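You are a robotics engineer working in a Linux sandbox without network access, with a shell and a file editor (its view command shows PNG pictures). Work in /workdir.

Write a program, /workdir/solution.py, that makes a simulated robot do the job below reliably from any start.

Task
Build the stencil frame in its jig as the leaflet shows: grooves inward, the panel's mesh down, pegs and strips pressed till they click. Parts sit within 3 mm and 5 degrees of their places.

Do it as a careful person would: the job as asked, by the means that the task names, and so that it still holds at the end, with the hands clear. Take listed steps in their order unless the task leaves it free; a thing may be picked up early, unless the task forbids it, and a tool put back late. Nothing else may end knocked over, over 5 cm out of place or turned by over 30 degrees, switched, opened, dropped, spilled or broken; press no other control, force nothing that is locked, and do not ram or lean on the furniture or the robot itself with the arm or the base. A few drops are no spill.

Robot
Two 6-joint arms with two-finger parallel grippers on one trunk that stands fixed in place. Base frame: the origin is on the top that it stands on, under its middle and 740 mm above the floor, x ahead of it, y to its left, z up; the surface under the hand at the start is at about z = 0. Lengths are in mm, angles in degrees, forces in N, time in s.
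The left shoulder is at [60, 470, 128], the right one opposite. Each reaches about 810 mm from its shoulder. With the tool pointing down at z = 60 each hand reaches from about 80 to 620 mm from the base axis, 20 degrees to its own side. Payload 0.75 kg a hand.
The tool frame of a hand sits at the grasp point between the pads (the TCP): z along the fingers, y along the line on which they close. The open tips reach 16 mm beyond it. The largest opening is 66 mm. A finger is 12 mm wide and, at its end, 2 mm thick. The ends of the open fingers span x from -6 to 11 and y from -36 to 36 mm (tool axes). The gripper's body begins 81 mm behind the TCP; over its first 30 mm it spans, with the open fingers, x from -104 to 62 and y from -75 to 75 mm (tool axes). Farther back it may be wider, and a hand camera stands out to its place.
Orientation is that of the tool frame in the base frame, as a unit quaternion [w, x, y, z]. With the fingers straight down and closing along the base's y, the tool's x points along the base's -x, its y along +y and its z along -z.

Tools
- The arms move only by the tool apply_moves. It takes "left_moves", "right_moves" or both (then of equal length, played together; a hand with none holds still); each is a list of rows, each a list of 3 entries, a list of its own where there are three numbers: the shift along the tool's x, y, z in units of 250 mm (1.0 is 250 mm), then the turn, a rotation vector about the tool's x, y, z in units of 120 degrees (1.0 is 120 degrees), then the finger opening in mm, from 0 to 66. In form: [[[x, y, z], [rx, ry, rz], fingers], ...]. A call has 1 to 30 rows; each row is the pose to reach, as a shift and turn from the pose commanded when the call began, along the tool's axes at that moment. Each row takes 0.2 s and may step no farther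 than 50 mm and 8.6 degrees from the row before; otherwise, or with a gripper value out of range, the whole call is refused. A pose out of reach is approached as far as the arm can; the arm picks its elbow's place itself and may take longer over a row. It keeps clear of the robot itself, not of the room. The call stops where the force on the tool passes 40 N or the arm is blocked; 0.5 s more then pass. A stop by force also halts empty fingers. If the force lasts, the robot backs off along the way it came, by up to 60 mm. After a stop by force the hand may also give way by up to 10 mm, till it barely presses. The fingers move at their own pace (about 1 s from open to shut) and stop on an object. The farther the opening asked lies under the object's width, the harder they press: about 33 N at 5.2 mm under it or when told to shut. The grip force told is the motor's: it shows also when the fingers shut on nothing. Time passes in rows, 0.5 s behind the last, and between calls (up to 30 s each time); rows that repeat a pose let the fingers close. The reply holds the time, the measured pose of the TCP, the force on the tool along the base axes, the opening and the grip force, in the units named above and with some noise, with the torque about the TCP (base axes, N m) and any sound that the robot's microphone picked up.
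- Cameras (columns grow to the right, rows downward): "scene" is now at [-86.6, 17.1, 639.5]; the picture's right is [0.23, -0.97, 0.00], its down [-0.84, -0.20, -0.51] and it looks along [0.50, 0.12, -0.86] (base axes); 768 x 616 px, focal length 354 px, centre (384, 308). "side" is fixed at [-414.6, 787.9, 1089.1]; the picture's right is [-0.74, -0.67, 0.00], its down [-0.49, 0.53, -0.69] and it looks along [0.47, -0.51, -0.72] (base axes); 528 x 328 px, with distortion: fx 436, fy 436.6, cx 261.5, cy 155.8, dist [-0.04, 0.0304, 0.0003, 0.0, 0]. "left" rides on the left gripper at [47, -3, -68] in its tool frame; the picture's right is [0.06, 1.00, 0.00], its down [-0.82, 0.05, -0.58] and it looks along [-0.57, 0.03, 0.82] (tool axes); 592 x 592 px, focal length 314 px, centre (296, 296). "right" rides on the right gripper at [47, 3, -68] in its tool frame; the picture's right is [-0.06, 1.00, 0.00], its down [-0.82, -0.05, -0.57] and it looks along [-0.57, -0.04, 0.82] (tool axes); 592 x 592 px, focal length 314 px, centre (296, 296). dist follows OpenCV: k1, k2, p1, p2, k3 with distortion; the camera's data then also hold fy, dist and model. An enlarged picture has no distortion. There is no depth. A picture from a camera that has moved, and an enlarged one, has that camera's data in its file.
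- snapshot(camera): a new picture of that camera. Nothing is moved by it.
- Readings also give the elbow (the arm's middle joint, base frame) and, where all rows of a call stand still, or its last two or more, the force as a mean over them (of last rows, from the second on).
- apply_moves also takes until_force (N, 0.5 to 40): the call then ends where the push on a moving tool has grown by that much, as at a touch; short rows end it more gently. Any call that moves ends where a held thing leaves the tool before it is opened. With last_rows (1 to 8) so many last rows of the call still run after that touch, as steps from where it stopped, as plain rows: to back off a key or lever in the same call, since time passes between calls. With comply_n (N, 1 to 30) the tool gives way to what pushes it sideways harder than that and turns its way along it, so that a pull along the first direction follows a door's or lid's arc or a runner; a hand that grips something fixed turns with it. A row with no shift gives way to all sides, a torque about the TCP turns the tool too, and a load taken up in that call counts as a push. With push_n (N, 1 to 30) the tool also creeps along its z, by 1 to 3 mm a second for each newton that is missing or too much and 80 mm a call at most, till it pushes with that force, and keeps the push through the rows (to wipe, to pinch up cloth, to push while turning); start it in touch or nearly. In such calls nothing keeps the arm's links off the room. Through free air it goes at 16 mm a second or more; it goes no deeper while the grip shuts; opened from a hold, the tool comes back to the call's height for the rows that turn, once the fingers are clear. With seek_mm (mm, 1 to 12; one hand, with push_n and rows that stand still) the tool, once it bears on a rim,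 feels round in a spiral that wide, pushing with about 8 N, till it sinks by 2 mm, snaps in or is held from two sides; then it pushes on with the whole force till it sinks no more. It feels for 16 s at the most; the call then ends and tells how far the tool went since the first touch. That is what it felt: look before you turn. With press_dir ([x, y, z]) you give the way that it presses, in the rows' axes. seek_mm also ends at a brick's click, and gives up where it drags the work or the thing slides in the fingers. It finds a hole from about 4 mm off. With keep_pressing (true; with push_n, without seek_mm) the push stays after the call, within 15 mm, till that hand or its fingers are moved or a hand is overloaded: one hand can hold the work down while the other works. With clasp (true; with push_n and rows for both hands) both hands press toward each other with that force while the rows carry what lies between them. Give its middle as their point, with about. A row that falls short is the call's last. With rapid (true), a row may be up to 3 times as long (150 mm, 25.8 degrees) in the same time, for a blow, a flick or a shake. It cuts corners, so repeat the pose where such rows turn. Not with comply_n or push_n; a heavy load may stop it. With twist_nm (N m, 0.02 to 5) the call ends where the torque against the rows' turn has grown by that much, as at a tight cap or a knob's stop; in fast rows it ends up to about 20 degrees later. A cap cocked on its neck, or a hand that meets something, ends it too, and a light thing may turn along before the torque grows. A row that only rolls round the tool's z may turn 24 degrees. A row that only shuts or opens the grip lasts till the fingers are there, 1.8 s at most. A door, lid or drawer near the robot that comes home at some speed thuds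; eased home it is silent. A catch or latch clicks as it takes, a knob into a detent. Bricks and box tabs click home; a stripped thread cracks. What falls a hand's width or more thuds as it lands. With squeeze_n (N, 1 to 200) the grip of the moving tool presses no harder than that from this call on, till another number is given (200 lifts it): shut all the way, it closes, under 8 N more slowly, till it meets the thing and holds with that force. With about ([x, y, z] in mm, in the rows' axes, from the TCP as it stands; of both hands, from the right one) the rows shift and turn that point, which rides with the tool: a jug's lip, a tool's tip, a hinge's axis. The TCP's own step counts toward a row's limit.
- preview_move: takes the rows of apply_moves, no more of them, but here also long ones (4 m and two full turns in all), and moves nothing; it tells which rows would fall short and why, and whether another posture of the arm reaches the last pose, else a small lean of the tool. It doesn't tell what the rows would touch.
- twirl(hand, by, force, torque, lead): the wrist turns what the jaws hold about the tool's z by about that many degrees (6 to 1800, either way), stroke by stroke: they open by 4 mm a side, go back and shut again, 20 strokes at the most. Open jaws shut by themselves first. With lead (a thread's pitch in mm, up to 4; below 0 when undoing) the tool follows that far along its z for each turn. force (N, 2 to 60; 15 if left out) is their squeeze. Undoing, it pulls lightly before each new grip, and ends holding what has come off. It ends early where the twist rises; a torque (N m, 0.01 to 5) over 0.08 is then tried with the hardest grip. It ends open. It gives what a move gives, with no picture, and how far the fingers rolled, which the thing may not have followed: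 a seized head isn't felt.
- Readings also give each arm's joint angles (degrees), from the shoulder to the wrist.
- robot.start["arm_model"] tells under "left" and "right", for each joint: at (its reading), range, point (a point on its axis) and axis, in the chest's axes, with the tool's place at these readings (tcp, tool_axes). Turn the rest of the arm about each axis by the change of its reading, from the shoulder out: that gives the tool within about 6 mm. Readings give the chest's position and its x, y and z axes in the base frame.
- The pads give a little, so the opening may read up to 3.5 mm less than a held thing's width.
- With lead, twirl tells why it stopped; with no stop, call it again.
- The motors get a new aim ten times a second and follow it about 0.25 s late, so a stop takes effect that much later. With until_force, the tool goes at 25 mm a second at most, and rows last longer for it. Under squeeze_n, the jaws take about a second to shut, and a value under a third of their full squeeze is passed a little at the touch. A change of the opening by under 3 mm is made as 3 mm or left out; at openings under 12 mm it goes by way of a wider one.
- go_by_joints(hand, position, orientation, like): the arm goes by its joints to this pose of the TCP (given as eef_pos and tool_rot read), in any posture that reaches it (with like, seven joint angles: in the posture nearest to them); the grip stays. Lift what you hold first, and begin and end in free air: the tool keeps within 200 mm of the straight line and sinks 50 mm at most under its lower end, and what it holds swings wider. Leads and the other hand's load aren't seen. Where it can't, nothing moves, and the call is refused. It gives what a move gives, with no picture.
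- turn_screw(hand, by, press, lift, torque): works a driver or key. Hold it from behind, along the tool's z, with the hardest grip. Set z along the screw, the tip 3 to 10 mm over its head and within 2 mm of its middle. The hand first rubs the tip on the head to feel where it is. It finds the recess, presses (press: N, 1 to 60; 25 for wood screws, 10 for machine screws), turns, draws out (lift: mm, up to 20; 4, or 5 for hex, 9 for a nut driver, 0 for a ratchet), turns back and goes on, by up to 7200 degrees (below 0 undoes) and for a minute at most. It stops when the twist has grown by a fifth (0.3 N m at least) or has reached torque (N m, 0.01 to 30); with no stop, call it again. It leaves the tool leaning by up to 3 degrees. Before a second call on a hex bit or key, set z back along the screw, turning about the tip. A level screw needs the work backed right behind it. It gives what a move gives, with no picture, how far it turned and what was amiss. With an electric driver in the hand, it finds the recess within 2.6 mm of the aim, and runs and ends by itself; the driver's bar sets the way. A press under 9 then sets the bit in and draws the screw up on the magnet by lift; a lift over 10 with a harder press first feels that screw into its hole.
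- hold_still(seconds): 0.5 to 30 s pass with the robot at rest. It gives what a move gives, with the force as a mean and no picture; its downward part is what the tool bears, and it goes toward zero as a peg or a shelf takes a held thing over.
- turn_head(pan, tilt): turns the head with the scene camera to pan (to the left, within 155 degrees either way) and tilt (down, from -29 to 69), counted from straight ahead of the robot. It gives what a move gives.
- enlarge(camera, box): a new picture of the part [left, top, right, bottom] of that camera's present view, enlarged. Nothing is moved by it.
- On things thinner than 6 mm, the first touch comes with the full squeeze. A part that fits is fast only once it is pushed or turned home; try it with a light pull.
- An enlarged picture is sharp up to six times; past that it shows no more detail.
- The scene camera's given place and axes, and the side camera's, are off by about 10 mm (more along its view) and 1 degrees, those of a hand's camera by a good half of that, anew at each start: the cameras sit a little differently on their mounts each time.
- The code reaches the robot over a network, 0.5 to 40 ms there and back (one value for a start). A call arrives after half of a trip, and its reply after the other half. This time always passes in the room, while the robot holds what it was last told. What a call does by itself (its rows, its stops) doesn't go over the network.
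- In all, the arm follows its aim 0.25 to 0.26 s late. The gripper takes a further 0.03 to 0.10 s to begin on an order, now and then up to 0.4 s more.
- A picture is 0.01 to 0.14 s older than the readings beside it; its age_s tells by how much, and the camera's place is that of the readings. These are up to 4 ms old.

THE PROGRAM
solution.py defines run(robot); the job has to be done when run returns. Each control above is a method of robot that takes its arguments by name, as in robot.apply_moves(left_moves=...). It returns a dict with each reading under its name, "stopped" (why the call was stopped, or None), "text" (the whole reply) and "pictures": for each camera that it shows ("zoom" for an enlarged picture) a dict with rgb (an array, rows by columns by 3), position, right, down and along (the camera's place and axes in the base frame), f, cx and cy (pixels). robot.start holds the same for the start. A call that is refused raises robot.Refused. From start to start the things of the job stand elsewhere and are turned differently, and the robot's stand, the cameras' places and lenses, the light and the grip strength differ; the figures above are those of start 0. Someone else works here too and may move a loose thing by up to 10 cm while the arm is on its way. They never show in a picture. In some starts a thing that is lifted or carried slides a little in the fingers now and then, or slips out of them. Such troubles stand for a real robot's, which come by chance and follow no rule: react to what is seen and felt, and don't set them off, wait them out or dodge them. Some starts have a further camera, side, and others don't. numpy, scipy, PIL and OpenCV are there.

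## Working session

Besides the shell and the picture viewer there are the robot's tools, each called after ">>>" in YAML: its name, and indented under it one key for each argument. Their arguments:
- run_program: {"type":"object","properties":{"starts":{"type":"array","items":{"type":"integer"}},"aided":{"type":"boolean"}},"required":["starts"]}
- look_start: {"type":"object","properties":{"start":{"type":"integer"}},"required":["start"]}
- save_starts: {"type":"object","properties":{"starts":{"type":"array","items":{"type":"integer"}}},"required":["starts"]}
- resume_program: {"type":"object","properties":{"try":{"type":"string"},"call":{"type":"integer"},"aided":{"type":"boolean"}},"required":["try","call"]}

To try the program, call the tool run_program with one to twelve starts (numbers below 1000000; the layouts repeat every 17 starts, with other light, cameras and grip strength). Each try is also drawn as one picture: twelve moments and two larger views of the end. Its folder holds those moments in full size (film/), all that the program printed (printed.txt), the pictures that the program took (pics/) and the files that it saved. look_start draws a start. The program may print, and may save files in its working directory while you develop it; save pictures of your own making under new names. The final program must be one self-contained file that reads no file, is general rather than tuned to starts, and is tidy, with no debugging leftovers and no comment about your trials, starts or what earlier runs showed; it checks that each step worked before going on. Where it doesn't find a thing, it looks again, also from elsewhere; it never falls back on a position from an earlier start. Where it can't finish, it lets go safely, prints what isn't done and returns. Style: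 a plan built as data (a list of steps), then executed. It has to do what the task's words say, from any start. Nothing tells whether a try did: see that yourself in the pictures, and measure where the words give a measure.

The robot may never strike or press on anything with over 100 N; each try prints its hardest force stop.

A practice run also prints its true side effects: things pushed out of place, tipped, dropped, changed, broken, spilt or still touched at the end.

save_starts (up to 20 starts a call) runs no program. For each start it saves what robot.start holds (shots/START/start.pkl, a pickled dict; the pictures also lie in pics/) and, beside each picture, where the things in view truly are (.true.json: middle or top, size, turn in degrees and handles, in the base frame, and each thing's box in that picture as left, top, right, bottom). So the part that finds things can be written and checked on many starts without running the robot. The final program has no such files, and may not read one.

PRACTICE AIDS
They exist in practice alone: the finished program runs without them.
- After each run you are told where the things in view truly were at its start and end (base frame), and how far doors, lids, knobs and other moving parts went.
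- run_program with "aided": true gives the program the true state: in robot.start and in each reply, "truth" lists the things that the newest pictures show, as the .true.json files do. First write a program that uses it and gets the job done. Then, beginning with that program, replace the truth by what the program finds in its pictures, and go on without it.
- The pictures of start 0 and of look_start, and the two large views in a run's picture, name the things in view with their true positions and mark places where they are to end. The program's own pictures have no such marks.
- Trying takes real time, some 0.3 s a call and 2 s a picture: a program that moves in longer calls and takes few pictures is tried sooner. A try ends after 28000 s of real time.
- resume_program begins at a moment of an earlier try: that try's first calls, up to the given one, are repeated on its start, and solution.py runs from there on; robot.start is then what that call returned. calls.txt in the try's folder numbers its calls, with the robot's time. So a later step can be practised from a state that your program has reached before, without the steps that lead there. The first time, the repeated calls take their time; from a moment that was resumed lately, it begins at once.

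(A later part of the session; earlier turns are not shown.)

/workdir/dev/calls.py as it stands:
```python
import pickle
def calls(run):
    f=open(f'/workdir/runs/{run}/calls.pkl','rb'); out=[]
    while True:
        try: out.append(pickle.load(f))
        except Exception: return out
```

View /workdir/runs/047_start242/film.png

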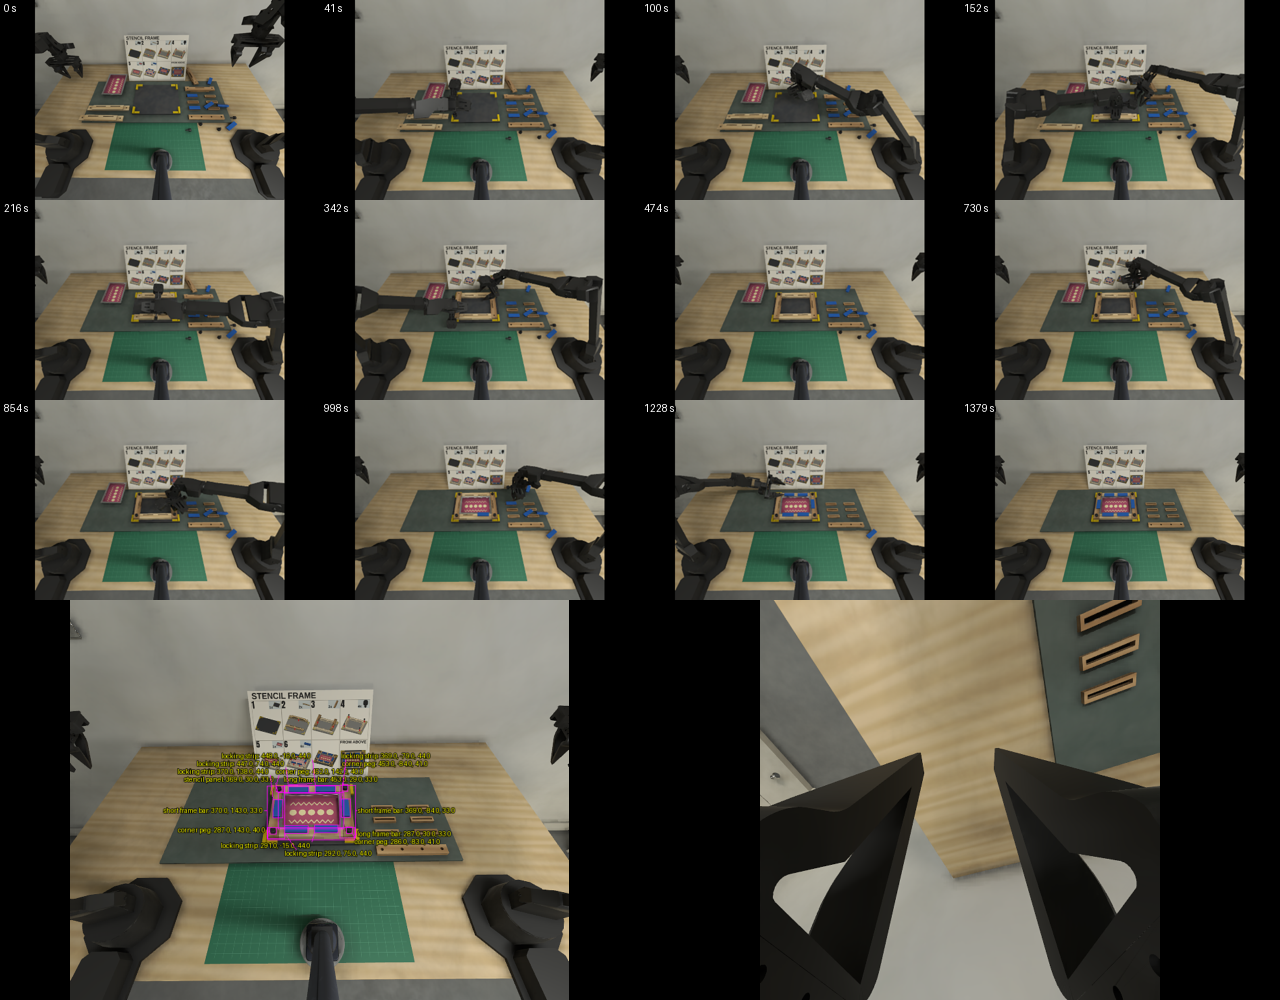

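>>> run_program:
  starts: [246,247,248,249,250,251,252,253]

```text
start 246: the program ran to its end; ended at 1305 s after 766 calls; force stops 0; side effects: none; picture: runs/048_start246/film.png
truly, at the start (base frame, mm): long frame bar middle [210.0, 359.0, 19.0], turned -87.0 degrees; short frame bar middle [471.0, -205.0, 19.0], turned 81.0 degrees; long frame bar middle [299.0, 380.0, 19.0], turned -90.0 degrees; short frame bar middle [554.0, -295.0, 16.0], turned 79.0 degrees; stencil panel middle [450.0, 463.0, 19.0], turned 131.0 degrees; corner peg middle [135.0, -126.0, 9.0], turned -47.0 degrees; corner peg middle [243.0, -394.0, 9.0], turned -33.0 degrees; corner peg middle [150.0, -346.0, 8.0], turned 145.0 degrees; corner peg middle [259.0, -278.0, 18.0], turned -148.0 degrees; locking strip middle [295.0, -155.0, 21.0], turned -90.0 degrees; locking strip middle [295.0, -353.0, 18.0], turned 71.0 degrees; locking strip middle [184.0, -312.0, 12.0], turned -93.0 degrees; locking strip middle [182.0, -203.0, 8.0], turned 95.0 degrees; locking strip middle [397.0, -376.0, 14.0], turned 116.0 degrees; locking strip middle [389.0, -275.0, 21.0], turned -90.0 degrees; frame jig middle [370.0, 80.0, 21.0], turned -90.0 degrees
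truly, at the end (base frame, mm): long frame bar middle [453.0, 80.0, 33.0], turned 90.0 degrees; short frame bar middle [371.0, -33.0, 33.0], turned 0.0 degrees; long frame bar middle [288.0, 80.0, 33.0], turned -90.0 degrees; short frame bar middle [371.0, 194.0, 33.0], turned -180.0 degrees; stencil panel middle [371.0, 81.0, 33.0], turned -90.0 degrees; corner peg middle [288.0, -33.0, 40.0], turned -108.0 degrees; corner peg middle [453.0, 193.0, 40.0], turned 75.0 degrees; corner peg middle [453.0, -33.0, 40.0], turned -10.0 degrees; corner peg middle [288.0, 193.0, 41.0], turned 98.0 degrees; locking strip middle [449.0, 35.0, 44.0], turned 90.0 degrees; locking strip middle [293.0, 35.0, 44.0], turned 90.0 degrees; locking strip middle [448.0, 125.0, 44.0], turned -90.0 degrees; locking strip middle [371.0, 189.0, 44.0], turned 0.0 degrees; locking strip middle [293.0, 125.0, 44.0], turned -90.0 degrees; locking strip middle [371.0, -28.0, 44.0], turned 0.0 degrees
seat long bar 1: a long bar is no longer where it was
The frame is built.

start 247: the program ran to its end; ended at 1320 s after 760 calls; force stops 0; side effects: none; picture: runs/048_start247/film.png
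truly, at the start (base frame, mm): long frame bar middle [235.0, 380.0, 19.0], turned -90.0 degrees; short frame bar middle [448.0, -215.0, 19.0], turned -90.0 degrees; long frame bar middle [299.0, 380.0, 19.0], turned -90.0 degrees; short frame bar middle [554.0, -246.0, 15.0], turned 98.0 degrees; stencil panel middle [445.0, 440.0, 19.0], turned 97.0 degrees; corner peg middle [226.0, -79.0, 18.0], turned -80.0 degrees; corner peg middle [396.0, -94.0, 18.0], turned -117.0 degrees; corner peg middle [328.0, -352.0, 18.0], turned 44.0 degrees; corner peg middle [229.0, -328.0, 18.0], turned -82.0 degrees; locking strip middle [157.0, -145.0, 9.0], turned 72.0 degrees; locking strip middle [142.0, -242.0, 9.0], turned -138.0 degrees; locking strip middle [148.0, -350.0, 9.0], turned 153.0 degrees; locking strip middle [307.0, -201.0, 17.0], turned 7.0 degrees; locking strip middle [399.0, -209.0, 20.0], turned -98.0 degrees; locking strip middle [252.0, -389.0, 8.0], turned -146.0 degrees; frame jig middle [370.0, 80.0, 21.0], turned -90.0 degrees
truly, at the end (base frame, mm): long frame bar middle [452.0, 81.0, 33.0], turned 90.0 degrees; short frame bar middle [369.0, -32.0, 33.0], turned 0.0 degrees; long frame bar middle [286.0, 81.0, 33.0], turned -90.0 degrees; short frame bar middle [368.0, 194.0, 33.0], turned -180.0 degrees; stencil panel middle [368.0, 80.0, 33.0], turned -90.0 degrees; corner peg middle [286.0, -32.0, 41.0], turned -165.0 degrees; corner peg middle [452.0, 194.0, 41.0], turned 95.0 degrees; corner peg middle [452.0, -32.0, 41.0], turned -115.0 degrees; corner peg middle [286.0, 194.0, 41.0], turned 99.0 degrees; locking strip middle [369.0, -27.0, 44.0], turned -180.0 degrees; locking strip middle [291.0, 36.0, 44.0], turned 90.0 degrees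; locking strip middle [447.0, 36.0, 44.0], turned 90.0 degrees; locking strip middle [368.0, 189.0, 44.0], turned 1.0 degrees; locking strip middle [447.0, 126.0, 44.0], turned -90.0 degrees; locking strip middle [291.0, 126.0, 44.0], turned 90.0 degrees
press strip 3 till it clicks: a strip has not clicked
The frame is built.

start 248: the program ran to its end; ended at 1174 s after 717 calls; force stops 0; side effects: none; picture: runs/048_start248/film.png
truly, at the start (base frame, mm): long frame bar middle [235.0, 380.0, 19.0], turned -90.0 degrees; short frame bar middle [448.0, -215.0, 19.0], turned -90.0 degrees; long frame bar middle [299.0, 380.0, 19.0], turned -90.0 degrees; short frame bar middle [609.0, -255.0, 10.0], turned -78.0 degrees; stencil panel middle [457.0, 463.0, 19.0], turned 96.0 degrees; corner peg middle [183.0, -71.0, 8.0], turned -153.0 degrees; corner peg middle [309.0, -323.0, 18.0], turned -96.0 degrees; corner peg middle [246.0, -376.0, 8.0], turned 126.0 degrees; corner peg middle [275.0, -235.0, 18.0], turned 128.0 degrees; locking strip middle [174.0, -120.0, 9.0], turned -159.0 degrees; locking strip middle [154.0, -213.0, 9.0], turned 134.0 degrees; locking strip middle [342.0, -155.0, 21.0], turned -90.0 degrees; locking strip middle [180.0, -355.0, 9.0], turned -43.0 degrees; locking strip middle [389.0, -155.0, 21.0], turned -90.0 degrees; locking strip middle [499.0, -320.0, 18.0], turned 76.0 degrees; frame jig middle [370.0, 80.0, 21.0], turned -90.0 degrees
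truly, at the end (base frame, mm): long frame bar middle [453.0, 81.0, 33.0], turned 90.0 degrees; short frame bar middle [369.0, -32.0, 33.0], turned 1.0 degrees; long frame bar middle [287.0, 80.0, 33.0], turned -90.0 degrees; short frame bar middle [370.0, 194.0, 33.0], turned -180.0 degrees; stencil panel middle [370.0, 81.0, 33.0], turned -90.0 degrees; corner peg middle [452.0, -32.0, 40.0], turned -49.0 degrees; corner peg middle [286.0, -33.0, 40.0], turned -140.0 degrees; corner peg middle [453.0, 194.0, 40.0], turned 99.0 degrees; corner peg middle [288.0, 193.0, 41.0], turned 173.0 degrees; locking strip middle [369.0, -27.0, 44.0], turned 1.0 degrees; locking strip middle [292.0, 35.0, 44.0], turned -91.0 degrees; locking strip middle [292.0, 125.0, 44.0], turned 90.0 degrees; locking strip middle [370.0, 189.0, 44.0], turned 180.0 degrees; locking strip middle [448.0, 126.0, 44.0], turned -91.0 degrees; locking strip middle [447.0, 36.0, 44.0], turned 90.0 degrees
The frame is built.

start 249: the program ran to its end; ended at 1551 s after 927 calls; force stops 0; side effects: none; picture: runs/048_start249/film.png
truly, at the start (base frame, mm): long frame bar middle [222.0, 404.0, 19.0], turned -90.0 degrees; short frame bar middle [448.0, -215.0, 19.0], turned -90.0 degrees; long frame bar middle [299.0, 380.0, 19.0], turned -90.0 degrees; short frame bar middle [510.0, -215.0, 19.0], turned -90.0 degrees; stencil panel middle [490.0, 461.0, 19.0], turned 152.0 degrees; corner peg middle [175.0, -105.0, 9.0], turned -3.0 degrees; corner peg middle [190.0, -340.0, 9.0], turned 105.0 degrees; corner peg middle [178.0, -282.0, 9.0], turned 173.0 degrees; corner peg middle [226.0, -381.0, 8.0], turned -46.0 degrees; locking strip middle [149.0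, -114.0, 9.0], turned -58.0 degrees; locking strip middle [341.0, -216.0, 18.0], turned -180.0 degrees; locking strip middle [315.0, -103.0, 17.0], turned 8.0 degrees; locking strip middle [289.0, -389.0, 9.0], turned 146.0 degrees; locking strip middle [580.0, -182.0, 9.0], turned 126.0 degrees; locking strip middle [396.0, -347.0, 18.0], turned 89.0 degrees; frame jig middle [370.0, 80.0, 21.0], turned -90.0 degrees
truly, at the end (base frame, mm): long frame bar middle [453.0, 80.0, 33.0], turned 90.0 degrees; short frame bar middle [370.0, -33.0, 33.0], turned 0.0 degrees; long frame bar middle [287.0, 80.0, 33.0], turned -90.0 degrees; short frame bar middle [370.0, 193.0, 33.0], turned -180.0 degrees; stencil panel middle [370.0, 80.0, 33.0], turned 90.0 degrees; corner peg middle [288.0, -33.0, 41.0], turned -149.0 degrees; corner peg middle [453.0, -33.0, 41.0], turned -48.0 degrees; corner peg middle [454.0, 193.0, 40.0], turned -101.0 degrees; corner peg middle [287.0, 193.0, 41.0], turned 82.0 degrees; locking strip middle [370.0, -28.0, 44.0], turned 0.0 degrees; locking strip middle [448.0, 125.0, 44.0], turned 89.0 degrees; locking strip middle [370.0, 188.0, 44.0], turned 0.0 degrees; locking strip middle [292.0, 125.0, 44.0], turned 90.0 degrees; locking strip middle [448.0, 35.0, 44.0], turned 90.0 degrees; locking strip middle [293.0, 35.0, 44.0], turned -89.0 degrees
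seat long bar 1: the long bar has slipped in the fingers
seat short bar 1: the short bar has slipped in the fingers
seat peg 2: a bar seems to have been pushed out of its place
The frame is built.

start 250: the program ran to its end; ended at 1361 s after 817 calls; force stops 0; side effects: none; picture: runs/048_start250/film.png
truly, at the start (base frame, mm): long frame bar middle [229.0, 452.0, 19.0], turned 100.0 degrees; short frame bar middle [448.0, -215.0, 19.0], turned -90.0 degrees; long frame bar middle [299.0, 380.0, 19.0], turned -90.0 degrees; short frame bar middle [510.0, -215.0, 19.0], turned -90.0 degrees; stencil panel middle [409.0, 460.0, 19.0], turned -89.0 degrees; corner peg middle [184.0, -104.0, 15.0], turned -175.0 degrees; corner peg middle [554.0, -225.0, 9.0], turned 110.0 degrees; corner peg middle [170.0, -348.0, 8.0], turned -9.0 degrees; corner peg middle [346.0, -215.0, 18.0], turned -6.0 degrees; locking strip middle [295.0, -155.0, 21.0], turned -90.0 degrees; locking strip middle [223.0, -390.0, 8.0], turned -47.0 degrees; locking strip middle [365.0, -118.0, 18.0], turned 91.0 degrees; locking strip middle [165.0, -250.0, 9.0], turned -165.0 degrees; locking strip middle [313.0, -380.0, 8.0], turned 12.0 degrees; locking strip middle [578.0, -172.0, 9.0], turned -177.0 degrees; frame jig middle [370.0, 80.0, 21.0], turned -90.0 degrees
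truly, at the end (base frame, mm): long frame bar middle [453.0, 80.0, 33.0], turned 90.0 degrees; short frame bar middle [369.0, 193.0, 33.0], turned 180.0 degrees; long frame bar middle [286.0, 80.0, 33.0], turned -90.0 degrees; short frame bar middle [370.0, -33.0, 33.0], turned 0.0 degrees; stencil panel middle [370.0, 80.0, 33.0], turned 90.0 degrees; corner peg middle [452.0, 193.0, 40.0], turned 176.0 degrees; corner peg middle [286.0, 193.0, 41.0], turned 88.0 degrees; corner peg middle [454.0, -33.0, 40.0], turned -88.0 degrees; corner peg middle [287.0, -33.0, 41.0], turned -146.0 degrees; locking strip middle [292.0, 35.0, 45.0], turned -90.0 degrees; locking strip middle [448.0, 125.0, 44.0], turned 90.0 degrees; locking strip middle [291.0, 125.0, 44.0], turned -89.0 degrees; locking strip middle [370.0, -28.0, 44.0], turned 0.0 degrees; locking strip middle [369.0, 188.0, 44.0], turned 0.0 degrees; locking strip middle [448.0, 35.0, 44.0], turned -90.0 degrees
seat short bar 1: a short bar is no longer where it was
seat short bar 1: the short bar has slipped in the fingers
The frame is built.

start 251: the program ran to its end; ended at 1229 s after 703 calls; force stops 0; side effects: none; picture: runs/048_start251/film.png
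truly, at the start (base frame, mm): long frame bar middle [235.0, 480.0, 19.0], turned -90.0 degrees; short frame bar middle [448.0, -115.0, 19.0], turned -90.0 degrees; long frame bar middle [299.0, 480.0, 19.0], turned -90.0 degrees; short frame bar middle [510.0, -115.0, 19.0], turned -90.0 degrees; stencil panel middle [539.0, 493.0, 19.0], turned 168.0 degrees; corner peg middle [150.0, -11.0, 9.0], turned 45.0 degrees; corner peg middle [188.0, -97.0, 9.0], turned -176.0 degrees; corner peg middle [394.0, -282.0, 8.0], turned -125.0 degrees; corner peg middle [570.0, -133.0, 15.0], turned -20.0 degrees; locking strip middle [295.0, -55.0, 21.0], turned -90.0 degrees; locking strip middle [138.0, -156.0, 9.0], turned 44.0 degrees; locking strip middle [194.0, -174.0, 8.0], turned 96.0 degrees; locking strip middle [157.0, -250.0, 9.0], turned -177.0 degrees; locking strip middle [321.0, -286.0, 8.0], turned 151.0 degrees; locking strip middle [389.0, -175.0, 21.0], turned -90.0 degrees; frame jig middle [370.0, 180.0, 21.0], turned -90.0 degrees
truly, at the end (base frame, mm): long frame bar middle [286.0, 181.0, 33.0], turned -90.0 degrees; short frame bar middle [368.0, 294.0, 33.0], turned 180.0 degrees; long frame bar middle [452.0, 181.0, 33.0], turned 90.0 degrees; short frame bar middle [369.0, 68.0, 33.0], turned 0.0 degrees; stencil panel middle [370.0, 181.0, 33.0], turned 90.0 degrees; corner peg middle [286.0, 68.0, 40.0], turned 57.0 degrees; corner peg middle [286.0, 294.0, 41.0], turned 103.0 degrees; corner peg middle [452.0, 68.0, 41.0], turned 174.0 degrees; corner peg middle [451.0, 294.0, 40.0], turned 20.0 degrees; locking strip middle [447.0, 136.0, 44.0], turned 90.0 degrees; locking strip middle [369.0, 73.0, 44.0], turned 180.0 degrees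; locking strip middle [291.0, 226.0, 44.0], turned -90.0 degrees; locking strip middle [291.0, 136.0, 44.0], turned -90.0 degrees; locking strip middle [368.0, 289.0, 44.0], turned -180.0 degrees; locking strip middle [447.0, 226.0, 44.0], turned -90.0 degrees
seat short bar 2: a short bar is no longer where it was
The frame is built.

start 252: the program ran to its end; ended at 1354 s after 809 calls; force stops 0; side effects: none; picture: runs/048_start252/film.png
truly, at the start (base frame, mm): long frame bar middle [117.0, 273.0, 10.0], turned 73.0 degrees; short frame bar middle [455.0, -294.0, 19.0], turned -93.0 degrees; long frame bar middle [299.0, 280.0, 19.0], turned -90.0 degrees; short frame bar middle [577.0, -346.0, 15.0], turned 52.0 degrees; stencil panel middle [460.0, 367.0, 19.0], turned 111.0 degrees; corner peg middle [169.0, -246.0, 9.0], turned -115.0 degrees; corner peg middle [388.0, -463.0, 12.0], turned -179.0 degrees; corner peg middle [192.0, -437.0, 15.0], turned -33.0 degrees; corner peg middle [277.0, -431.0, 18.0], turned 119.0 degrees; locking strip middle [264.0, -231.0, 18.0], turned -83.0 degrees; locking strip middle [142.0, -337.0, 9.0], turned 71.0 degrees; locking strip middle [288.0, -323.0, 17.0], turned -148.0 degrees; locking strip middle [255.0, -491.0, 9.0], turned 109.0 degrees; locking strip middle [389.0, -255.0, 21.0], turned -90.0 degrees; locking strip middle [389.0, -375.0, 21.0], turned -90.0 degrees
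truly, at the end (base frame, mm): long frame bar middle [452.0, -21.0, 33.0], turned 90.0 degrees; short frame bar middle [370.0, -134.0, 33.0], turned 0.0 degrees; long frame bar middle [287.0, -21.0, 33.0], turned -90.0 degrees; short frame bar middle [369.0, 93.0, 33.0], turned -180.0 degrees; stencil panel middle [370.0, -21.0, 33.0], turned -90.0 degrees; corner peg middle [452.0, 92.0, 40.0], turned -90.0 degrees; corner peg middle [287.0, -134.0, 40.0], turned -52.0 degrees; corner peg middle [452.0, -134.0, 40.0], turned -103.0 degrees; corner peg middle [286.0, 92.0, 40.0], turned 78.0 degrees; locking strip middle [291.0, 24.0, 44.0], turned 90.0 degrees; locking strip middle [447.0, 24.0, 44.0], turned -90.0 degrees; locking strip middle [369.0, 88.0, 44.0], turned -180.0 degrees; locking strip middle [292.0, -66.0, 44.0], turned 90.0 degrees; locking strip middle [447.0, -66.0, 44.0], turned 90.0 degrees; locking strip middle [370.0, -129.0, 44.0], turned 0.0 degrees
seat strip 5: the fingers missed a strip
The frame is built.

start 253: the program ran to its end; ended at 1294 s after 767 calls; force stops 0; side effects: none; picture: runs/048_start253/film.png
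truly, at the start (base frame, mm): long frame bar middle [174.0, 241.0, 16.0], turned -71.0 degrees; short frame bar middle [448.0, -415.0, 19.0], turned -90.0 degrees; long frame bar middle [299.0, 180.0, 19.0], turned -90.0 degrees; short frame bar middle [510.0, -415.0, 19.0], turned -90.0 degrees; stencil panel middle [487.0, 229.0, 19.0], turned 47.0 degrees; corner peg middle [142.0, -291.0, 9.0], turned 134.0 degrees; corner peg middle [551.0, -399.0, 9.0], turned 4.0 degrees; corner peg middle [374.0, -415.0, 18.0], turned -86.0 degrees; corner peg middle [267.0, -523.0, 18.0], turned -178.0 degrees; locking strip middle [295.0, -355.0, 21.0], turned -90.0 degrees; locking strip middle [373.0, -558.0, 18.0], turned -155.0 degrees; locking strip middle [576.0, -459.0, 9.0], turned -2.0 degrees; locking strip middle [249.0, -595.0, 8.0], turned -78.0 degrees; locking strip middle [376.0, -320.0, 20.0], turned 62.0 degrees; locking strip middle [369.0, -475.0, 17.0], turned 87.0 degrees
truly, at the end (base frame, mm): long frame bar middle [287.0, -121.0, 33.0], turned -90.0 degrees; short frame bar middle [371.0, -8.0, 33.0], turned -180.0 degrees; long frame bar middle [454.0, -121.0, 33.0], turned 90.0 degrees; short frame bar middle [370.0, -234.0, 33.0], turned 0.0 degrees; stencil panel middle [371.0, -120.0, 33.0], turned 90.0 degrees; corner peg middle [453.0, -234.0, 40.0], turned -93.0 degrees; corner peg middle [286.0, -234.0, 40.0], turned -125.0 degrees; corner peg middle [287.0, -8.0, 41.0], turned -142.0 degrees; corner peg middle [454.0, -8.0, 40.0], turned -16.0 degrees; locking strip middle [292.0, -166.0, 44.0], turned 90.0 degrees; locking strip middle [370.0, -229.0, 44.0], turned 180.0 degrees; locking strip middle [448.0, -166.0, 44.0],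 turned 90.0 degrees; locking strip middle [371.0, -13.0, 44.0], turned -180.0 degrees; locking strip middle [292.0, -76.0, 44.0], turned 90.0 degrees; locking strip middle [449.0, -76.0, 44.0], turned 90.0 degrees
seat peg 4: something is in the way of a peg
The frame is built.
```

```bash
cd /workdir && OMP_NUM_THREADS=1 python3 dev/judge.py 048 | head -40; head -5 runs/048_start250/calls.txt; for d in runs/047_* runs/048_*; do echo $d $(grep -ci click $d/calls.txt) $(grep -ci thud $d/calls.txt); done; cat runs/048_start250/printed.txt; find runs/048_start250 -maxdepth 1
```

```text
048_start246 jig [-0.02 -0.36 -0.05] board [-0.01 -0.1  -0.01] in jig mean [-0.2   1.17] worst 1.3 | on the table worst 1.0
048_start247 jig [-0.05 -0.43 -0.01] board [-0.06 -0.16  0.01] in jig mean [-0.66 -0.98] worst 1.5 | on the table worst 1.9
048_start248 jig [-0.24 -0.28 -0.06] board [-0.03 -0.09  0.01] in jig mean [-0.33  0.01] worst 1.3 | on the table worst 1.5
048_start249 jig [ 0.35 -0.73 -0.24] board [ 0.11 -0.04  0.01] in jig mean [-0.44  1.2 ] worst 1.8 | on the table worst 0.6
048_start250 jig [-0.09 -0.21  0.02] board [-0.08 -0.12  0.02] in jig mean [ 0.17 -0.31] worst 1.0 | on the table worst 1.2
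048_start251 jig [-0.1  -0.15  0.02] board [-0.03 -0.17  0.02] in jig mean [-0.72 -0.68] worst 1.1 | on the table worst 1.3
048_start252 jig [ 0.13 -0.1  -0.02] board [ 0.06 -0.05  0.01] in jig mean [ 0.87 -0.27] worst 1.1 | on the table worst 1.2
048_start253 jig [-0.06  0.02 -0.02] board [-0.05  0.05 -0.01] in jig mean [0.77 0.14] worst 0.8 | on the table worst 0.8
1 2.2 s go_by_joints
2 4.0 s go_by_joints
3 5.2 s turn_head
4 5.2 s snapshot
5 5.2 s enlarge
runs/047_start238 0 0
runs/047_start239 0 0
runs/047_start240 0 0
runs/047_start241 0 0
runs/047_start242 0 0
runs/047_start243 0 0
runs/047_start244 0 0
runs/047_start245 0 0
runs/048_start246 0 0
runs/048_start247 0 0
runs/048_start248 0 0
runs/048_start249 0 0
runs/048_start250 0 0
runs/048_start251 0 0
runs/048_start252 0 0
runs/048_start253 0 0
seat short bar 1: a short bar is no longer where it was
seat short bar 1: the short bar has slipped in the fingers
The frame is built.
runs/048_start250
runs/048_start250/film
runs/048_start250/calls.txt
runs/048_start250/solution.py
runs/048_start250/printed.txt
runs/048_start250/pics
runs/048_start250/film.png
```

```bash
cd /workdir && cat src/p_job.py; grep -n "click" src/*.py | head -40
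```

```text
# ---------------------------------------------------------------- the job

Step = collections.namedtuple('Step', 'name action done')
PATIENCE = 14       # how often a step is begun before the job is given up
TOLERANCE = 3.0     # how far from its place a part may end


def free_hands(cell):
    """After a trouble: empties both hands and takes them out of the way."""
    for hand in cell.hands:
        part, hand.held, hand.learnt = hand.held, None, np.zeros((2, 6))
        if part:
            hand.set_fingers(0, 4)
            if hand.opening > 2:
                hand.held, hand.width = part, hand.opening
            else:
                cell.parts.remove(part)
                cell.mishaps.append(hand.tool[:3, 3] * (1, 1, 0))
    for hand in sorted(cell.hands, key=lambda h: h.held is not None):
        if hand.held:
            get_rid_of(cell, hand)
        elif cell.room().for_travel(hand, hand.q[None], cell.beside(hand)).min() < 15:
            cell.draw_back(hand)
        cell.park(hand)


def inspect(cell):
    """With both hands clear, measures the frame and looks whether everything is still in it; the pegs hardly show from the head."""
    view = cell.head_view()
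    gauge_frame(cell, view)
    say('  gauged', cell.worst_offset(), [p.pose[:2, 3] - PLACES[p.kind][p.place][:2, 3] for p in cell.seated('peg') + cell.seated('panel')])
    for part in cell.seated():
        if part.kind != 'peg' and cell.seen_again(part, view) is None:
            print(f'A {part.kind} cannot be made out in its place.')
    cell.inspected = True


def build_plan(cell):
    """The steps in the leaflet's order, each with the test of whether it is done."""
    plan = [Step('find the jig and the parts', cell.find_jig, lambda: cell.base is not None)]
    plan += [Step(f'calibrate the {hand.name} arm', functools.partial(cell.calibrate, hand), lambda h=hand: h in cell.calibrated)
             for hand in cell.hands]
    for kind, count in KIT.items():
        for number in range(1, count + 1):
            plan.append(Step(f'seat {kind} {number}', functools.partial(fit_part, cell, kind),
                             lambda k=kind, n=number: len(cell.seated(k)) >= n))
            if kind in SMALL:
                plan.append(Step(f'press {kind} {number} till it clicks', functools.partial(press_part, cell, kind),
                                 lambda k=kind, n=number: sum(p.home for p in cell.seated(k)) >= n))
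    return plan + [Step('clear the hands and look the frame over', functools.partial(inspect, cell), lambda: cell.inspected),
                   Step('centre the frame in the jig', functools.partial(centre_frame, cell),
                        lambda: cell.inspected and norm(cell.worst_offset()) < min(1.8 + 0.4 * cell.centrings, TOLERANCE))]


def execute(cell, plan):
    """Always does the first step that isn't done; after a trouble it first frees the hands and looks again."""
    begun, troubled = collections.Counter(), False
    while (step := next((s for s in plan if not s.done()), None)) and begun[step] < PATIENCE:
        try:
            if troubled:
                free_hands(cell)
                cell.survey(cell.head_view())
                troubled = False
            else:
                say('STEP', step.name, cell.robot.n, cell.robot.clock)
                begun[step] += 1
                step.action()
        except Exception as trouble:
            print(f'{step.name}: {trouble}')
            say('TROUBLE', step.name, trouble, cell.robot.n, blame(trouble))
            begun[step] += troubled
            troubled = cell.base is not None


def run(robot):
    cell = Cell(robot)
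    plan = build_plan(cell)
    execute(cell, plan)
    undone = [step.name for step in plan if not step.done()]
    for _ in range(3 if undone and cell.base is not None else 0):
        with contextlib.suppress(Trouble, robot.Refused):
            free_hands(cell)
            break
    print('Not done: ' + '; '.join(undone) if undone else 'The frame is built.')
src/g_hand.py:38:        self.clicked = False
src/g_hand.py:52:        self.clicked |= any(word in str(reply.get('heard')) for word in ('snap', 'click'))
src/g_hand.py:167:        """Pushes a point of the tool down, ever harder, till it clicks, is low enough or slides off. Gives the height reached."""
src/g_hand.py:176:            say('    push', self.name, force, carry(self.tool, point) - (*carry(tool, point)[:2], lowest), self.reply[self.name + '_ft_force'], self.clicked)
src/g_hand.py:179:            if self.clicked or carry(self.tool, point)[2] < lowest:
src/i_find.py:23:        self.home = False       # whether it has clicked
src/l_cell.py:46:        """Whether a part has clicked, or is held by one that has."""
src/o_skill.py:185:    return carry(hand.tool, foot)[2] < lowest or hand.bear_down(tool, foot, FORCES[:4], lowest, 3) < lowest or hand.clicked
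src/o_skill.py:209:    watchers, hand.clicked = stand_by(cell, hand, over[:3, 3] + (part.shape.low[2] - 1) * UP), False
src/o_skill.py:245:            went = depth > 0.5 and push_in(hand, shifted(place, nudge), height) and (hand.clicked or level_in(aim()[0]))
src/o_skill.py:257:    left_at = LET_GO[kind] if kind in SMALL and not hand.clicked else 0
src/o_skill.py:258:    part.place, part.home = index, hand.clicked and kind in SMALL
src/o_skill.py:344:    """Presses a peg or a strip down till it clicks."""
src/o_skill.py:352:    hand.asked, hand.clicked = 0.0, False
src/o_skill.py:357:    say('    pressed', hand.clicked, proud)
src/o_skill.py:359:    part.home = hand.clicked or part.tries > 2 and -1 < proud < (2 if kind == 'strip' else 1.3)
src/o_skill.py:365:        raise Trouble(f'a {kind} has not clicked')
src/o_skill.py:369:    """Finds out what has become of a part that did not click. After three tries, or one on the rim, it is to come out again."""
src/p_job.py:48:                plan.append(Step(f'press {kind} {number} till it clicks', functools.partial(press_part, cell, kind),
```

```bash
cd /workdir && sed -n 175,400p src/o_skill.py; sed -n 40,60p src/g_hand.py; sed -n 160,190p src/g_hand.py
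```

```text
    hand.ease(down * (height_over(hand, place) - ENTRY[kind] + 5), 4)
    say('    enter', height_over(hand, place) - ENTRY[kind], gap(place, hand.tool @ inverse(hand.grip)), carry(hand.tool, foot)[:2] - place[:2, 3])
    return ENTRY[kind] - height_over(hand, place)


def push_in(hand, place, height):
    """Pushes a peg or a strip in, down to a height over its place. Tells whether it went."""
    foot = foot_of(hand)
    lowest = place[2, 3] + hand.held.shape.low[2] + height + 1
    tool = shifted(place, min(height_over(hand, place), 8) * UP) @ hand.grip
    return carry(hand.tool, foot)[2] < lowest or hand.bear_down(tool, foot, FORCES[:4], lowest, 3) < lowest or hand.clicked


def pin(hand, hole, place, height):
    """Takes a peg from the upper bar's hole on into the lower one's, and draws both bars into line with it."""
    foot, over = foot_of(hand), shifted(hole, 11.5 * UP) @ hand.grip
    hand.slide(over, 3)
    dbg = hand.settle(over, foot, SLACK['peg'], 5)
    say('    lower', dbg, gap(over @ pose(at=foot), hand.tool @ pose(at=foot)))
    if height_over(hand, hole) > 14.2 or not push_in(hand, hole, height):
        return False
    say('    pinned', gap(place, hand.tool @ inverse(hand.grip))[:3])
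    hand.settle(shifted(place, np.r_[AHEAD, height_over(hand, place)]) @ hand.grip, foot, SLACK['peg'], 4)
    say('    drawn', gap(place, hand.tool @ inverse(hand.grip))[:3])
    return True


def seat(cell, hand, index, turned, opening):
    """Puts the part in a hand into a place and lets it go; keeps it if it has turned too far in the fingers for that."""
    part, kind, room = hand.held, hand.held.kind, cell.room()
    over = shifted(place_of(cell, kind, index) @ turned, (ENTRY[kind] + 7) * UP)
    cell.park(cell.other(hand))
    cell.travel(hand, hand.arm.joints(shifted(over, 18 * UP) @ hand.grip))
    hand.slide(over @ hand.grip, 10, 3)
    watchers, hand.clicked = stand_by(cell, hand, over[:3, 3] + (part.shape.low[2] - 1) * UP), False

    def aim():
        """Looks. Gives the place as the hand has to be sent to it: by the bars, by the long bars alone, and by the jig."""
        frame = watch_held(cell, *watchers, zoom=2 if kind in SMALL else 1)[hand]
        return frame @ [place_of(cell, kind, index), place_of(cell, kind, index, BARS[:1]), PLACES[kind][index]] @ turned

    def level_in(place):
        """Whether all of the part has gone in; one end may hang on the rim while the other turns in the fingers."""
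        say('    level', off_place(part.shape, hand.tool @ inverse(hand.grip), place)[1] - LET_GO[kind])
        return off_place(part.shape, hand.tool @ inverse(hand.grip), place)[1] < LET_GO[kind] + 4.5

    def lay(place, height):
        height = min(height, max(height_over(hand, place) - 0.7, LET_GO[kind]))
        hand.slide(shifted(place, (height + 0.7) * UP) @ hand.grip, 4, 3)
        place = aim()[0]
        if not level_in(place):
            return False
        dbg = hand.settle(shifted(place, height * UP) @ hand.grip, foot_of(hand), np.multiply(LAYING, 2 if kind == 'panel' else 1), 14)
        say('    lay', dbg, gap(shifted(place, height * UP), hand.tool @ inverse(hand.grip)), height)
        return True

    for nudge in NUDGES[kind] @ PLACES[kind][index][:3, :2].T:
        place, lower, proper = aim()
        if cell.stray_bar(3.6):
            raise Trouble('a bar seems to have been pushed out of its place')
        lowest = shifted(place, LET_GO[kind] * UP) @ hand.grip
        if not np.isfinite(standing(hand, lowest[None], np.array([hand.width]), room, 2 * LEEWAY)[0][0]):
            say('    TURNED')
            return
        height = LET_GO[kind] + shortfall(room, lowest, hand.width, opening)
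        depth = enter(hand, shifted(place, nudge))
        blocked = not hand.sure
        if kind == 'peg':
            went = depth > 2.5 and pin(hand, shifted(lower, nudge), proper, height)
        elif kind == 'strip':
            went = depth > 0.5 and push_in(hand, shifted(place, nudge), height) and (hand.clicked or level_in(aim()[0]))
        else:
            went = depth > min(2.5, ENTRY[kind] - height - 1) and lay(place, height)
        if went:
            break
        hand.slide(shifted(hand.tool, -height_over(hand, over) * UP), 5, 3)
        if blocked:
            raise Trouble(f'something is in the way of a {kind}')
        hand.make_sure()
    else:
        cell.jammed = True
        raise Trouble(f'a {kind} will not go in')
    left_at = LET_GO[kind] if kind in SMALL and not hand.clicked else 0
    part.place, part.home = index, hand.clicked and kind in SMALL
    try:
        let_go(cell, hand, opening)
    finally:
        part.pose = shifted((PLACES[kind][index] if kind == 'peg' else place_of(cell, kind, index)) @ turned, left_at * UP)
    if kind == 'peg':
        cell.pinned(part)
    elif kind not in SMALL:
        check_seated(cell, part, part.pose, watchers)


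def check_seated(cell, part, place, watchers):
    """Counts a bar or the panel as loose again unless it lies flat and well enough for what follows."""
    watch_seated(cell, part, watchers)
    aside, height = off_place(part.shape, part.pose, place)
    say('    seated', aside, height, gap(place, part.pose))
    if aside > WELL_LAID[part.kind][0] + 0.3 * part.tries or height > WELL_LAID[part.kind][1]:
        part.tries += 1
        cell.unseat(part)
    else:
        part.pose = nudged(place, gap(place, part.pose) * ON_THE_LEVEL)


def bring(cell, part):
    """Takes a part that is in a hand to a free place, from hand to hand if need be."""
    for _ in range(6):
        hand = next(h for h in cell.hands if h.held)
        room, turns = cell.room(), alike(part.kind)
        ways = seating(cell, part.kind, hand, turns @ hand.grip, np.full(len(turns), hand.width), room, LEEWAY)
        cost, index, k = min(((costs.min(), index, costs.argmin()) for index, (costs, _) in ways.items()), default=(np.inf, 0, 0))
        start = Hold(hand, hand.grip, hand.width, None, None)
        keeping = cost - (8 if part.kind == 'panel' else 2)     # a part that is passed on may slip, the panel above all
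        _, holds = chain_of_holds(part.kind, [(0, keeping, start)], finishing(cell, part.kind, room), cell.hands, room)
        say('  plan', hand.name, cost, _, index, holds and [(h.hand.name, float(h.width), round(angle_between(h.grip[:3, 2], -UP))) for h in holds])
        if holds is None:
            break
        if len(holds) > 1:
            hand_over(cell, hand, holds[1])
        else:
            seat(cell, hand, index, turns[k], ways[index][1][k])
            if not hand.held:
                return
    raise Trouble(f'a {part.kind} cannot be brought to its place')


def fit_part(cell, kind):
    """Fetches a part of a kind and seats it, or else clears away one that is in the way."""
    if not cell.loose(kind):
        seated = len(cell.seated(kind))
        cell.survey(cell.head_view())
        if not cell.loose(kind) and len(cell.seated(kind)) == seated:
            cell.look_around(kind)
        if not cell.loose(kind):
            return
    part = next_part(cell, kind)
    origin = part.pose[:3, 3]
    try:
        hand = pick_up(cell, part, part.kind == kind)
    except Trouble:
        cell.mishaps.append(origin)
        raise
    if part.kind == kind:
        bring(cell, part)
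    else:
        set_down(cell, hand)


def pressing_pose(cell, point, noise):
    """The hand, and the pose of its tool, that can best press down on a point with shut fingers."""
    tools = np.array([pose(turn(rot_z(way) @ X * lean) @ rot_z(yaw) @ DOWN) for yaw in range(0, 360, 30)
                      for lean in range(0, 41, 10) for way in range(0, 360 if lean else 1, 30)])
    ends = carry(tools, [(x, y, 16) for x in (-1.45, 8.45) for y in (-2.1, 2.1)])
    lowest = ends[..., 2] < ends[..., 2].min(1, keepdims=True) + 0.4
    tools = shifted(tools, point - (ends * lowest[..., None]).sum(1) / lowest.sum(1, keepdims=True))
    room, ways = cell.room(), []
    for hand in cell.hands:
        costs = standing(hand, shifted(tools, 9 * UP), np.zeros(len(tools)), room)[0] + 8 * (1 + tools[:, 2, 2])
        costs += np.nan_to_num(np.abs(hand.arm.joints(tools) - hand.q).max(1)) / 100 + cell.rng.uniform(0, noise)
        ways.append((costs.min(), hand, tools[costs.argmin()]))
    cost, hand, tool = min(ways, key=lambda way: way[0])
    if not np.isfinite(cost):
        raise Trouble('neither hand can press there')
    return hand, tool


def press_part(cell, kind):
    """Presses a peg or a strip down till it clicks."""
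    part = next(p for p in cell.seated(kind) if not p.home)
    along = (0, 14, -14)[part.tries % 3] * (kind == 'strip')
    top = carry(part.pose, (along, 0, part.shape.high[2]))
    home = PLACES[kind][part.place][2, 3] + part.shape.high[2]
    hand, tool = pressing_pose(cell, top, 3 * part.tries)
    tip = carry(inverse(tool), top)
    cell.park(cell.other(hand))
    hand.asked, hand.clicked = 0.0, False
    cell.travel(hand, hand.arm.joints(shifted(tool, 25 * UP)))
    hand.slide(shifted(tool, 4 * UP), 10)
    hand.settle(shifted(tool, 4 * UP), tip, (1, 1, 2, 4, 4, 8), 4)
    proud = hand.bear_down(tool, tip, FORCES, home - 4, 6) - home
    say('    pressed', hand.clicked, proud)
    part.tries += 3 if kind == 'strip' and proud > 7.5 else 1
    part.home = hand.clicked or part.tries > 2 and -1 < proud < (2 if kind == 'strip' else 1.3)
    if part.home:
        part.pose = shifted(part.pose, (home - top[2]) * UP)
    hand.slide(shifted(hand.tool, 25 * UP), 12)
    if not part.home:
        look_again(cell, hand, part)
        raise Trouble(f'a {kind} has not clicked')


def look_again(cell, hand, part):
    """Finds out what has become of a part that did not click. After three tries, or one on the rim, it is to come out again."""
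    hand.set_fingers(WIDE, 4)
    cell.parts.remove(part)
    cell.mishaps.append(part.pose[:3, 3])
    watch_seated(cell, part, [hand])
    part.place = None
    cell.take_in(part)
    if part.tries > 2:
        part.place, part.tries = None, 0


def centre_frame(cell):
    """Draws the finished frame, by the heads of two opposite pegs, away from the side to which a part is too far off."""
    cell.inspected, cell.centrings = False, cell.centrings + 1
    against = -cell.worst_offset() / 5
    for peg in [p for p in cell.seated('peg') if p.place in (0, 3)]:
        hold = min((first for first in first_holds(cell, peg) if first[2].width == 18), key=lambda first: first[0])[2]
        hand = hold.hand
        cell.park(cell.other(hand))
        hand.asked = float(hold.opening)
        cell.travel(hand, hand.arm.joints(hold.at @ hold.grip @ back(STAND_BACK)))
        reach_for(hand, hold.at @ hold.grip, 'peg')
        goal = pose(hold.at[:3, :3], PLACES['peg'][peg.place][:3, 3] + against) @ centred(hand, hold.at, hold)
        try:
            hand.set_fingers(0, 2)
            dbg = hand.settle(goal, PINCH, SLACK['peg'], 5)
            say('    centred', hand.name, hand.opening, dbg, gap(goal @ pose(at=PINCH), hand.tool @ pose(at=PINCH)))
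        finally:
            hand.set_fingers(hold.opening, 1)
        cell.draw_back(hand, 3)
        self.asked = WIDE if self.opening > 60 else float(self.opening)
        self.command, self.sure = self.nominal.tool(self.q), False

    def read(self, reply):
        """Takes the joint angles that agree best with all readings."""
        self.reply = reply
        q = np.delete(reply[self.name + '_joint angles'], 2) * self.signs
        told = pose(Rotation.from_quat(np.roll(reply[self.name + '_tool_rot'], -1)).as_matrix(), reply[self.name + '_eef_pos'])
        trust = np.array([1, 1, 1, 1.2, 1.2, 1.2])
        rows = np.vstack([self.nominal.slopes(q) * trust[:, None], 1.6 * np.eye(6)])
        self.q = q + np.linalg.lstsq(rows, np.r_[gap(self.nominal.tool(q), told) * trust, np.zeros(6)], rcond=None)[0]
        self.opening = reply[self.name + '_grip_width']
        self.clicked |= any(word in str(reply.get('heard')) for word in ('snap', 'click'))

    @property
    def tool(self):
        return self.arm.tool(self.q)

    def gripper(self):
        """The shapes of the gripper, each with its pose."""
        return [(fingers_at(round(self.opening * 2) * 5), self.tool), (PALM, self.tool)]

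    def ease(self, step, rows):
        """Turns some joints slowly by a step, and leaves the others where they stick."""
        goal = self.q + step - self.trail(self.q + step, np.sign(step))
        return self.creep(np.where(step != 0, goal, self.nominal.joints(self.command)), rows)

    def bear_down(self, tool, point, forces, lowest, leeway):
        """Pushes a point of the tool down, ever harder, till it clicks, is low enough or slides off. Gives the height reached."""
        for force in forces:
            astray = carry(self.tool, point) - carry(tool, point)
            if norm(astray[:2]) > leeway:
                break
            aim = self.arm.joints(shifted(tool, np.r_[astray[:2] / 2, min(astray[2], 0)]))
            bend = -np.degrees(self.arm.slopes(aim, point)[2]) / 1000 * force / STIFFNESS
            before = carry(self.tool, point)[2]
            went = self.creep(aim + bend - self.trail(aim, np.clip(bend / 0.2, -1, 1)), 3)
            say('    push', self.name, force, carry(self.tool, point) - (*carry(tool, point)[:2], lowest), self.reply[self.name + '_ft_force'], self.clicked)
            if not went:
                return before
            if self.clicked or carry(self.tool, point)[2] < lowest:
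                break
        reached = carry(self.tool, point)[2]
        self.creep(self.q - self.trail(self.q, 0), 2)
        return reached

    def set_fingers(self, opening, rest=0):
        self.asked = float(np.clip(opening, 0, WIDE))
        return self.send([self.nominal.joints(self.command)] * (1 + rest))

    def settle(self, goal, point, slack, tries=10):
        """Brings a point of the tool to its goal by the fewest and finest joints. Gives what is left, in slacks; inf if blocked."""
```

```bash
cd /workdir && cat dev/ends.py; cat exp/log.py; tail -3 runs/048_start250/calls.txt
```

```text
"""ends.py PREFIX: last true place of the jig, the board and the panel in aided runs."""
import sys,glob; sys.path.insert(0,'/workdir/dev')
from calls import calls
for d in sorted(glob.glob(f'/workdir/runs/{sys.argv[1]}*')):
    run=d.split('/')[-1]; last={}
    try: C=calls(run)
    except Exception: continue
    for n,k,r in C:
        if isinstance(r,dict):
            for t in r.get('truth') or []:
                if any(w in t['name'] for w in ('jig','board','panel')): last[t['name']]=(t['centre'][:2],t['yaw'])
    print(run,last)
import pickle as _pickle, time as _time, traceback as _traceback
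np.set_printoptions(precision=2, suppress=True, linewidth=190)
_OUT = [None]
def _mb(): return __import__('resource').getrusage(0).ru_maxrss >> 10
def say(*a):
    if a[0] == 'STEP': a += (_mb(),)
    if _OUT[0] is None: _OUT[0] = open('out.txt', 'w')
    print(*[round(float(x), 2) if isinstance(x, (float, np.floating)) else x for x in a], file=_OUT[0], flush=True)
class _Logged:
    def __init__(s, r):
        s.r = r; s.start = r.start; s.Refused = r.Refused; s.n = 0; s.f = open('calls.pkl', 'wb'); s.clock = 0; s.put('start', {}, r.start)
    def put(s, name, kw, rep):
        if isinstance(rep, dict):
            s.clock = rep.get('clock', s.clock)
            rep = dict(rep, pictures={k: dict(p, rgb=cv2.imencode('.png', p['rgb'])[1] if name == 'start' else None) for k, p in (rep.get('pictures') or {}).items()})
        _pickle.dump((name, kw, rep), s.f); s.f.flush()
    def __getattr__(s, name):
        def call(**kw):
            try: rep = getattr(s.r, name)(**kw)
            except s.Refused as e: s.put(name, kw, str(e)); say('REFUSED', name, e); raise
            s.n += 1; s.put(name, kw, rep)
            if rep.get('stopped'): say('  STOP', s.n, rep['stopped'][:95])
            if rep.get('heard'): say('  HEARD', s.n, rep['heard'])
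            return rep
        return call
ROBOT = [None]
def _wrap(f):
    def run(robot):
        ROBOT[0] = r = _Logged(robot); t = _time.time()
        try: f(r)
        except BaseException: say(_traceback.format_exc())
        say('END calls', r.n, 'clock', r.clock, 'wall', _time.time() - t, 'cpu', _time.process_time(), 'MB', _mb())
    return run
_SHOWN = [0]
def show(traces):
    _SHOWN[0] += 1; ims = []
    for v in dict.fromkeys(t.view for t in traces):
        im = (255 * (v.rgb / 255.) ** .7).astype(np.uint8)
        for t in traces:
            if t.count and t.view is v:
                for p, q in zip(t.pixel, t.match(np.zeros(t.count), .3)[2]): cv2.circle(im, tuple((p * 16).round().astype(int).tolist()), 14, (0, 255, 0) if q > .3 else (255, 0, 0), -1, cv2.LINE_AA, 4)
        ims.append(cv2.resize(im, (592 * im.shape[1] // im.shape[0], 592)))
    cv2.imwrite(f'fit{_SHOWN[0]:03d}.jpg', np.hstack(ims)[..., ::-1])
    return f'#{_SHOWN[0]}@{ROBOT[0].n}'
def blame(e):
    return [(f.name, f.lineno) for f in _traceback.extract_tb(e.__traceback__)[1:]] if isinstance(e, Trouble) else _traceback.format_exc()
run = _wrap(run)
815 1360.6 s enlarge
816 1360.6 s enlarge
817 1360.6 s enlarge
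```

```bash
cd /workdir && cat > dev/heights.py <<'EOF'
"""heights.py PREFIX...: last true heights of strips and pegs, and the sounds heard, in aided runs."""
import sys,glob,collections; sys.path.insert(0,'/workdir/dev')
from calls import calls
for d in sorted(sum([glob.glob(f'/workdir/runs/{p}*') for p in sys.argv[1:]],[])):
    run=d.split('/')[-1]; last=None; heard=collections.Counter()
    try: C=calls(run)
    except Exception: continue
    best={}
    for n,k,r in C:
        if isinstance(r,dict):
            if r.get('heard'): heard[str(r['heard'])[:60]]+=1
            T=r.get('truth') or []
            for w,c in (('strip',6),('peg',4)):
                z=[t['centre'][2] for t in T if w in t['name']]
                if len(z)==c: best[w]=z
    print(run,best,dict(heard))
EOF
python3 dev/heights.py 042 043 046 | cut -c1-330 | head -30
```

```text
042_start193 {'strip': [44.0, 44.0, 44.0, 44.0, 44.0, 44.0], 'peg': [41.0, 40.0, 41.0, 40.0]} {'snap': 10}
042_start194 {'strip': [44.0, 44.0, 44.0, 44.0, 44.0, 44.0], 'peg': [40.0, 40.0, 40.0, 40.0]} {'snap': 10}
042_start198 {'strip': [44.0, 44.0, 44.0, 44.0, 44.0, 44.0], 'peg': [40.0, 40.0, 40.0, 40.0]} {'snap': 10}
042_start200 {'strip': [44.0, 44.0, 44.0, 44.0, 44.0, 44.0], 'peg': [40.0, 40.0, 40.0, 40.0]} {'snap': 10}
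042_start202 {'strip': [44.0, 44.0, 44.0, 44.0, 44.0, 44.0], 'peg': [40.0, 40.0, 40.0, 41.0]} {'snap': 10}
042_start203 {'strip': [21.0, 17.0, 8.0, 18.0, 21.0, 9.0], 'peg': [41.0, 41.0, 40.0, 41.0]} {'snap': 4}
042_start205 {'strip': [44.0, 44.0, 44.0, 44.0, 44.0, 44.0], 'peg': [40.0, 40.0, 41.0, 41.0]} {'snap': 10}
042_start207 {'strip': [44.0, 44.0, 44.0, 44.0, 44.0, 44.0], 'peg': [40.0, 40.0, 41.0, 40.0]} {'snap': 10}
043_start203 {'strip': [44.0, 44.0, 44.0, 44.0, 44.0, 44.0], 'peg': [40.0, 41.0, 41.0, 40.0]} {'snap': 10}
043_start207 {'strip': [44.0, 44.0, 44.0, 44.0, 44.0, 44.0], 'peg': [40.0, 40.0, 40.0, 40.0]} {'snap': 10}
043_start208 {'strip': [44.0, 44.0, 44.0, 44.0, 44.0, 44.0], 'peg': [40.0, 41.0, 41.0, 40.0]} {'snap': 10}
043_start209 {'strip': [44.0, 44.0, 44.0, 44.0, 44.0, 44.0], 'peg': [41.0, 40.0, 41.0, 40.0]} {'snap': 10}
043_start210 {'strip': [44.0, 44.0, 44.0, 44.0, 44.0, 44.0], 'peg': [41.0, 40.0, 40.0, 40.0]} {'snap': 10}
043_start218 {'strip': [44.0, 44.0, 44.0, 44.0, 44.0, 44.0], 'peg': [41.0, 40.0, 40.0, 40.0]} {'snap': 10}
043_start219 {'strip': [44.0, 44.0, 44.0, 44.0, 44.0, 44.0], 'peg': [41.0, 40.0, 40.0, 40.0]} {'snap': 10}
043_start220 {'strip': [44.0, 44.0, 44.0, 44.0, 44.0, 44.0], 'peg': [40.0, 40.0, 40.0, 41.0]} {'snap': 10}
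046_start211 {'strip': [44.0, 44.0, 44.0, 44.0, 44.0, 44.0], 'peg': [40.0, 40.0, 41.0, 40.0]} {'snap': 10}
046_start212 {'strip': [44.0, 44.0, 44.0, 44.0, 44.0, 44.0], 'peg': [40.0, 40.0, 41.0, 41.0]} {'snap': 10}
046_start213 {'strip': [44.0, 44.0, 44.0, 44.0, 44.0, 44.0], 'peg': [40.0, 40.0, 40.0, 40.0]} {'snap': 10}
046_start214 {'strip': [44.0, 44.0, 44.0, 44.0, 44.0, 44.0], 'peg': [40.0, 41.0, 41.0, 40.0]} {'snap': 10}
046_start215 {'strip': [44.0, 44.0, 44.0, 44.0, 44.0, 44.0], 'peg': [40.0, 40.0, 41.0, 40.0]} {'snap': 10}
046_start227 {'strip': [44.0, 44.0, 44.0, 44.0, 44.0, 44.0], 'peg': [41.0, 40.0, 40.0, 40.0]} {'snap': 10}
046_start236 {'strip': [44.0, 44.0, 44.0, 44.0, 44.0, 44.0], 'peg': [40.0, 41.0, 40.0, 40.0]} {'snap': 10}
046_start237 {'strip': [44.0, 44.0, 44.0, 44.0, 44.0, 44.0], 'peg': [40.0, 40.0, 41.0, 40.0]} {'snap': 10}
```

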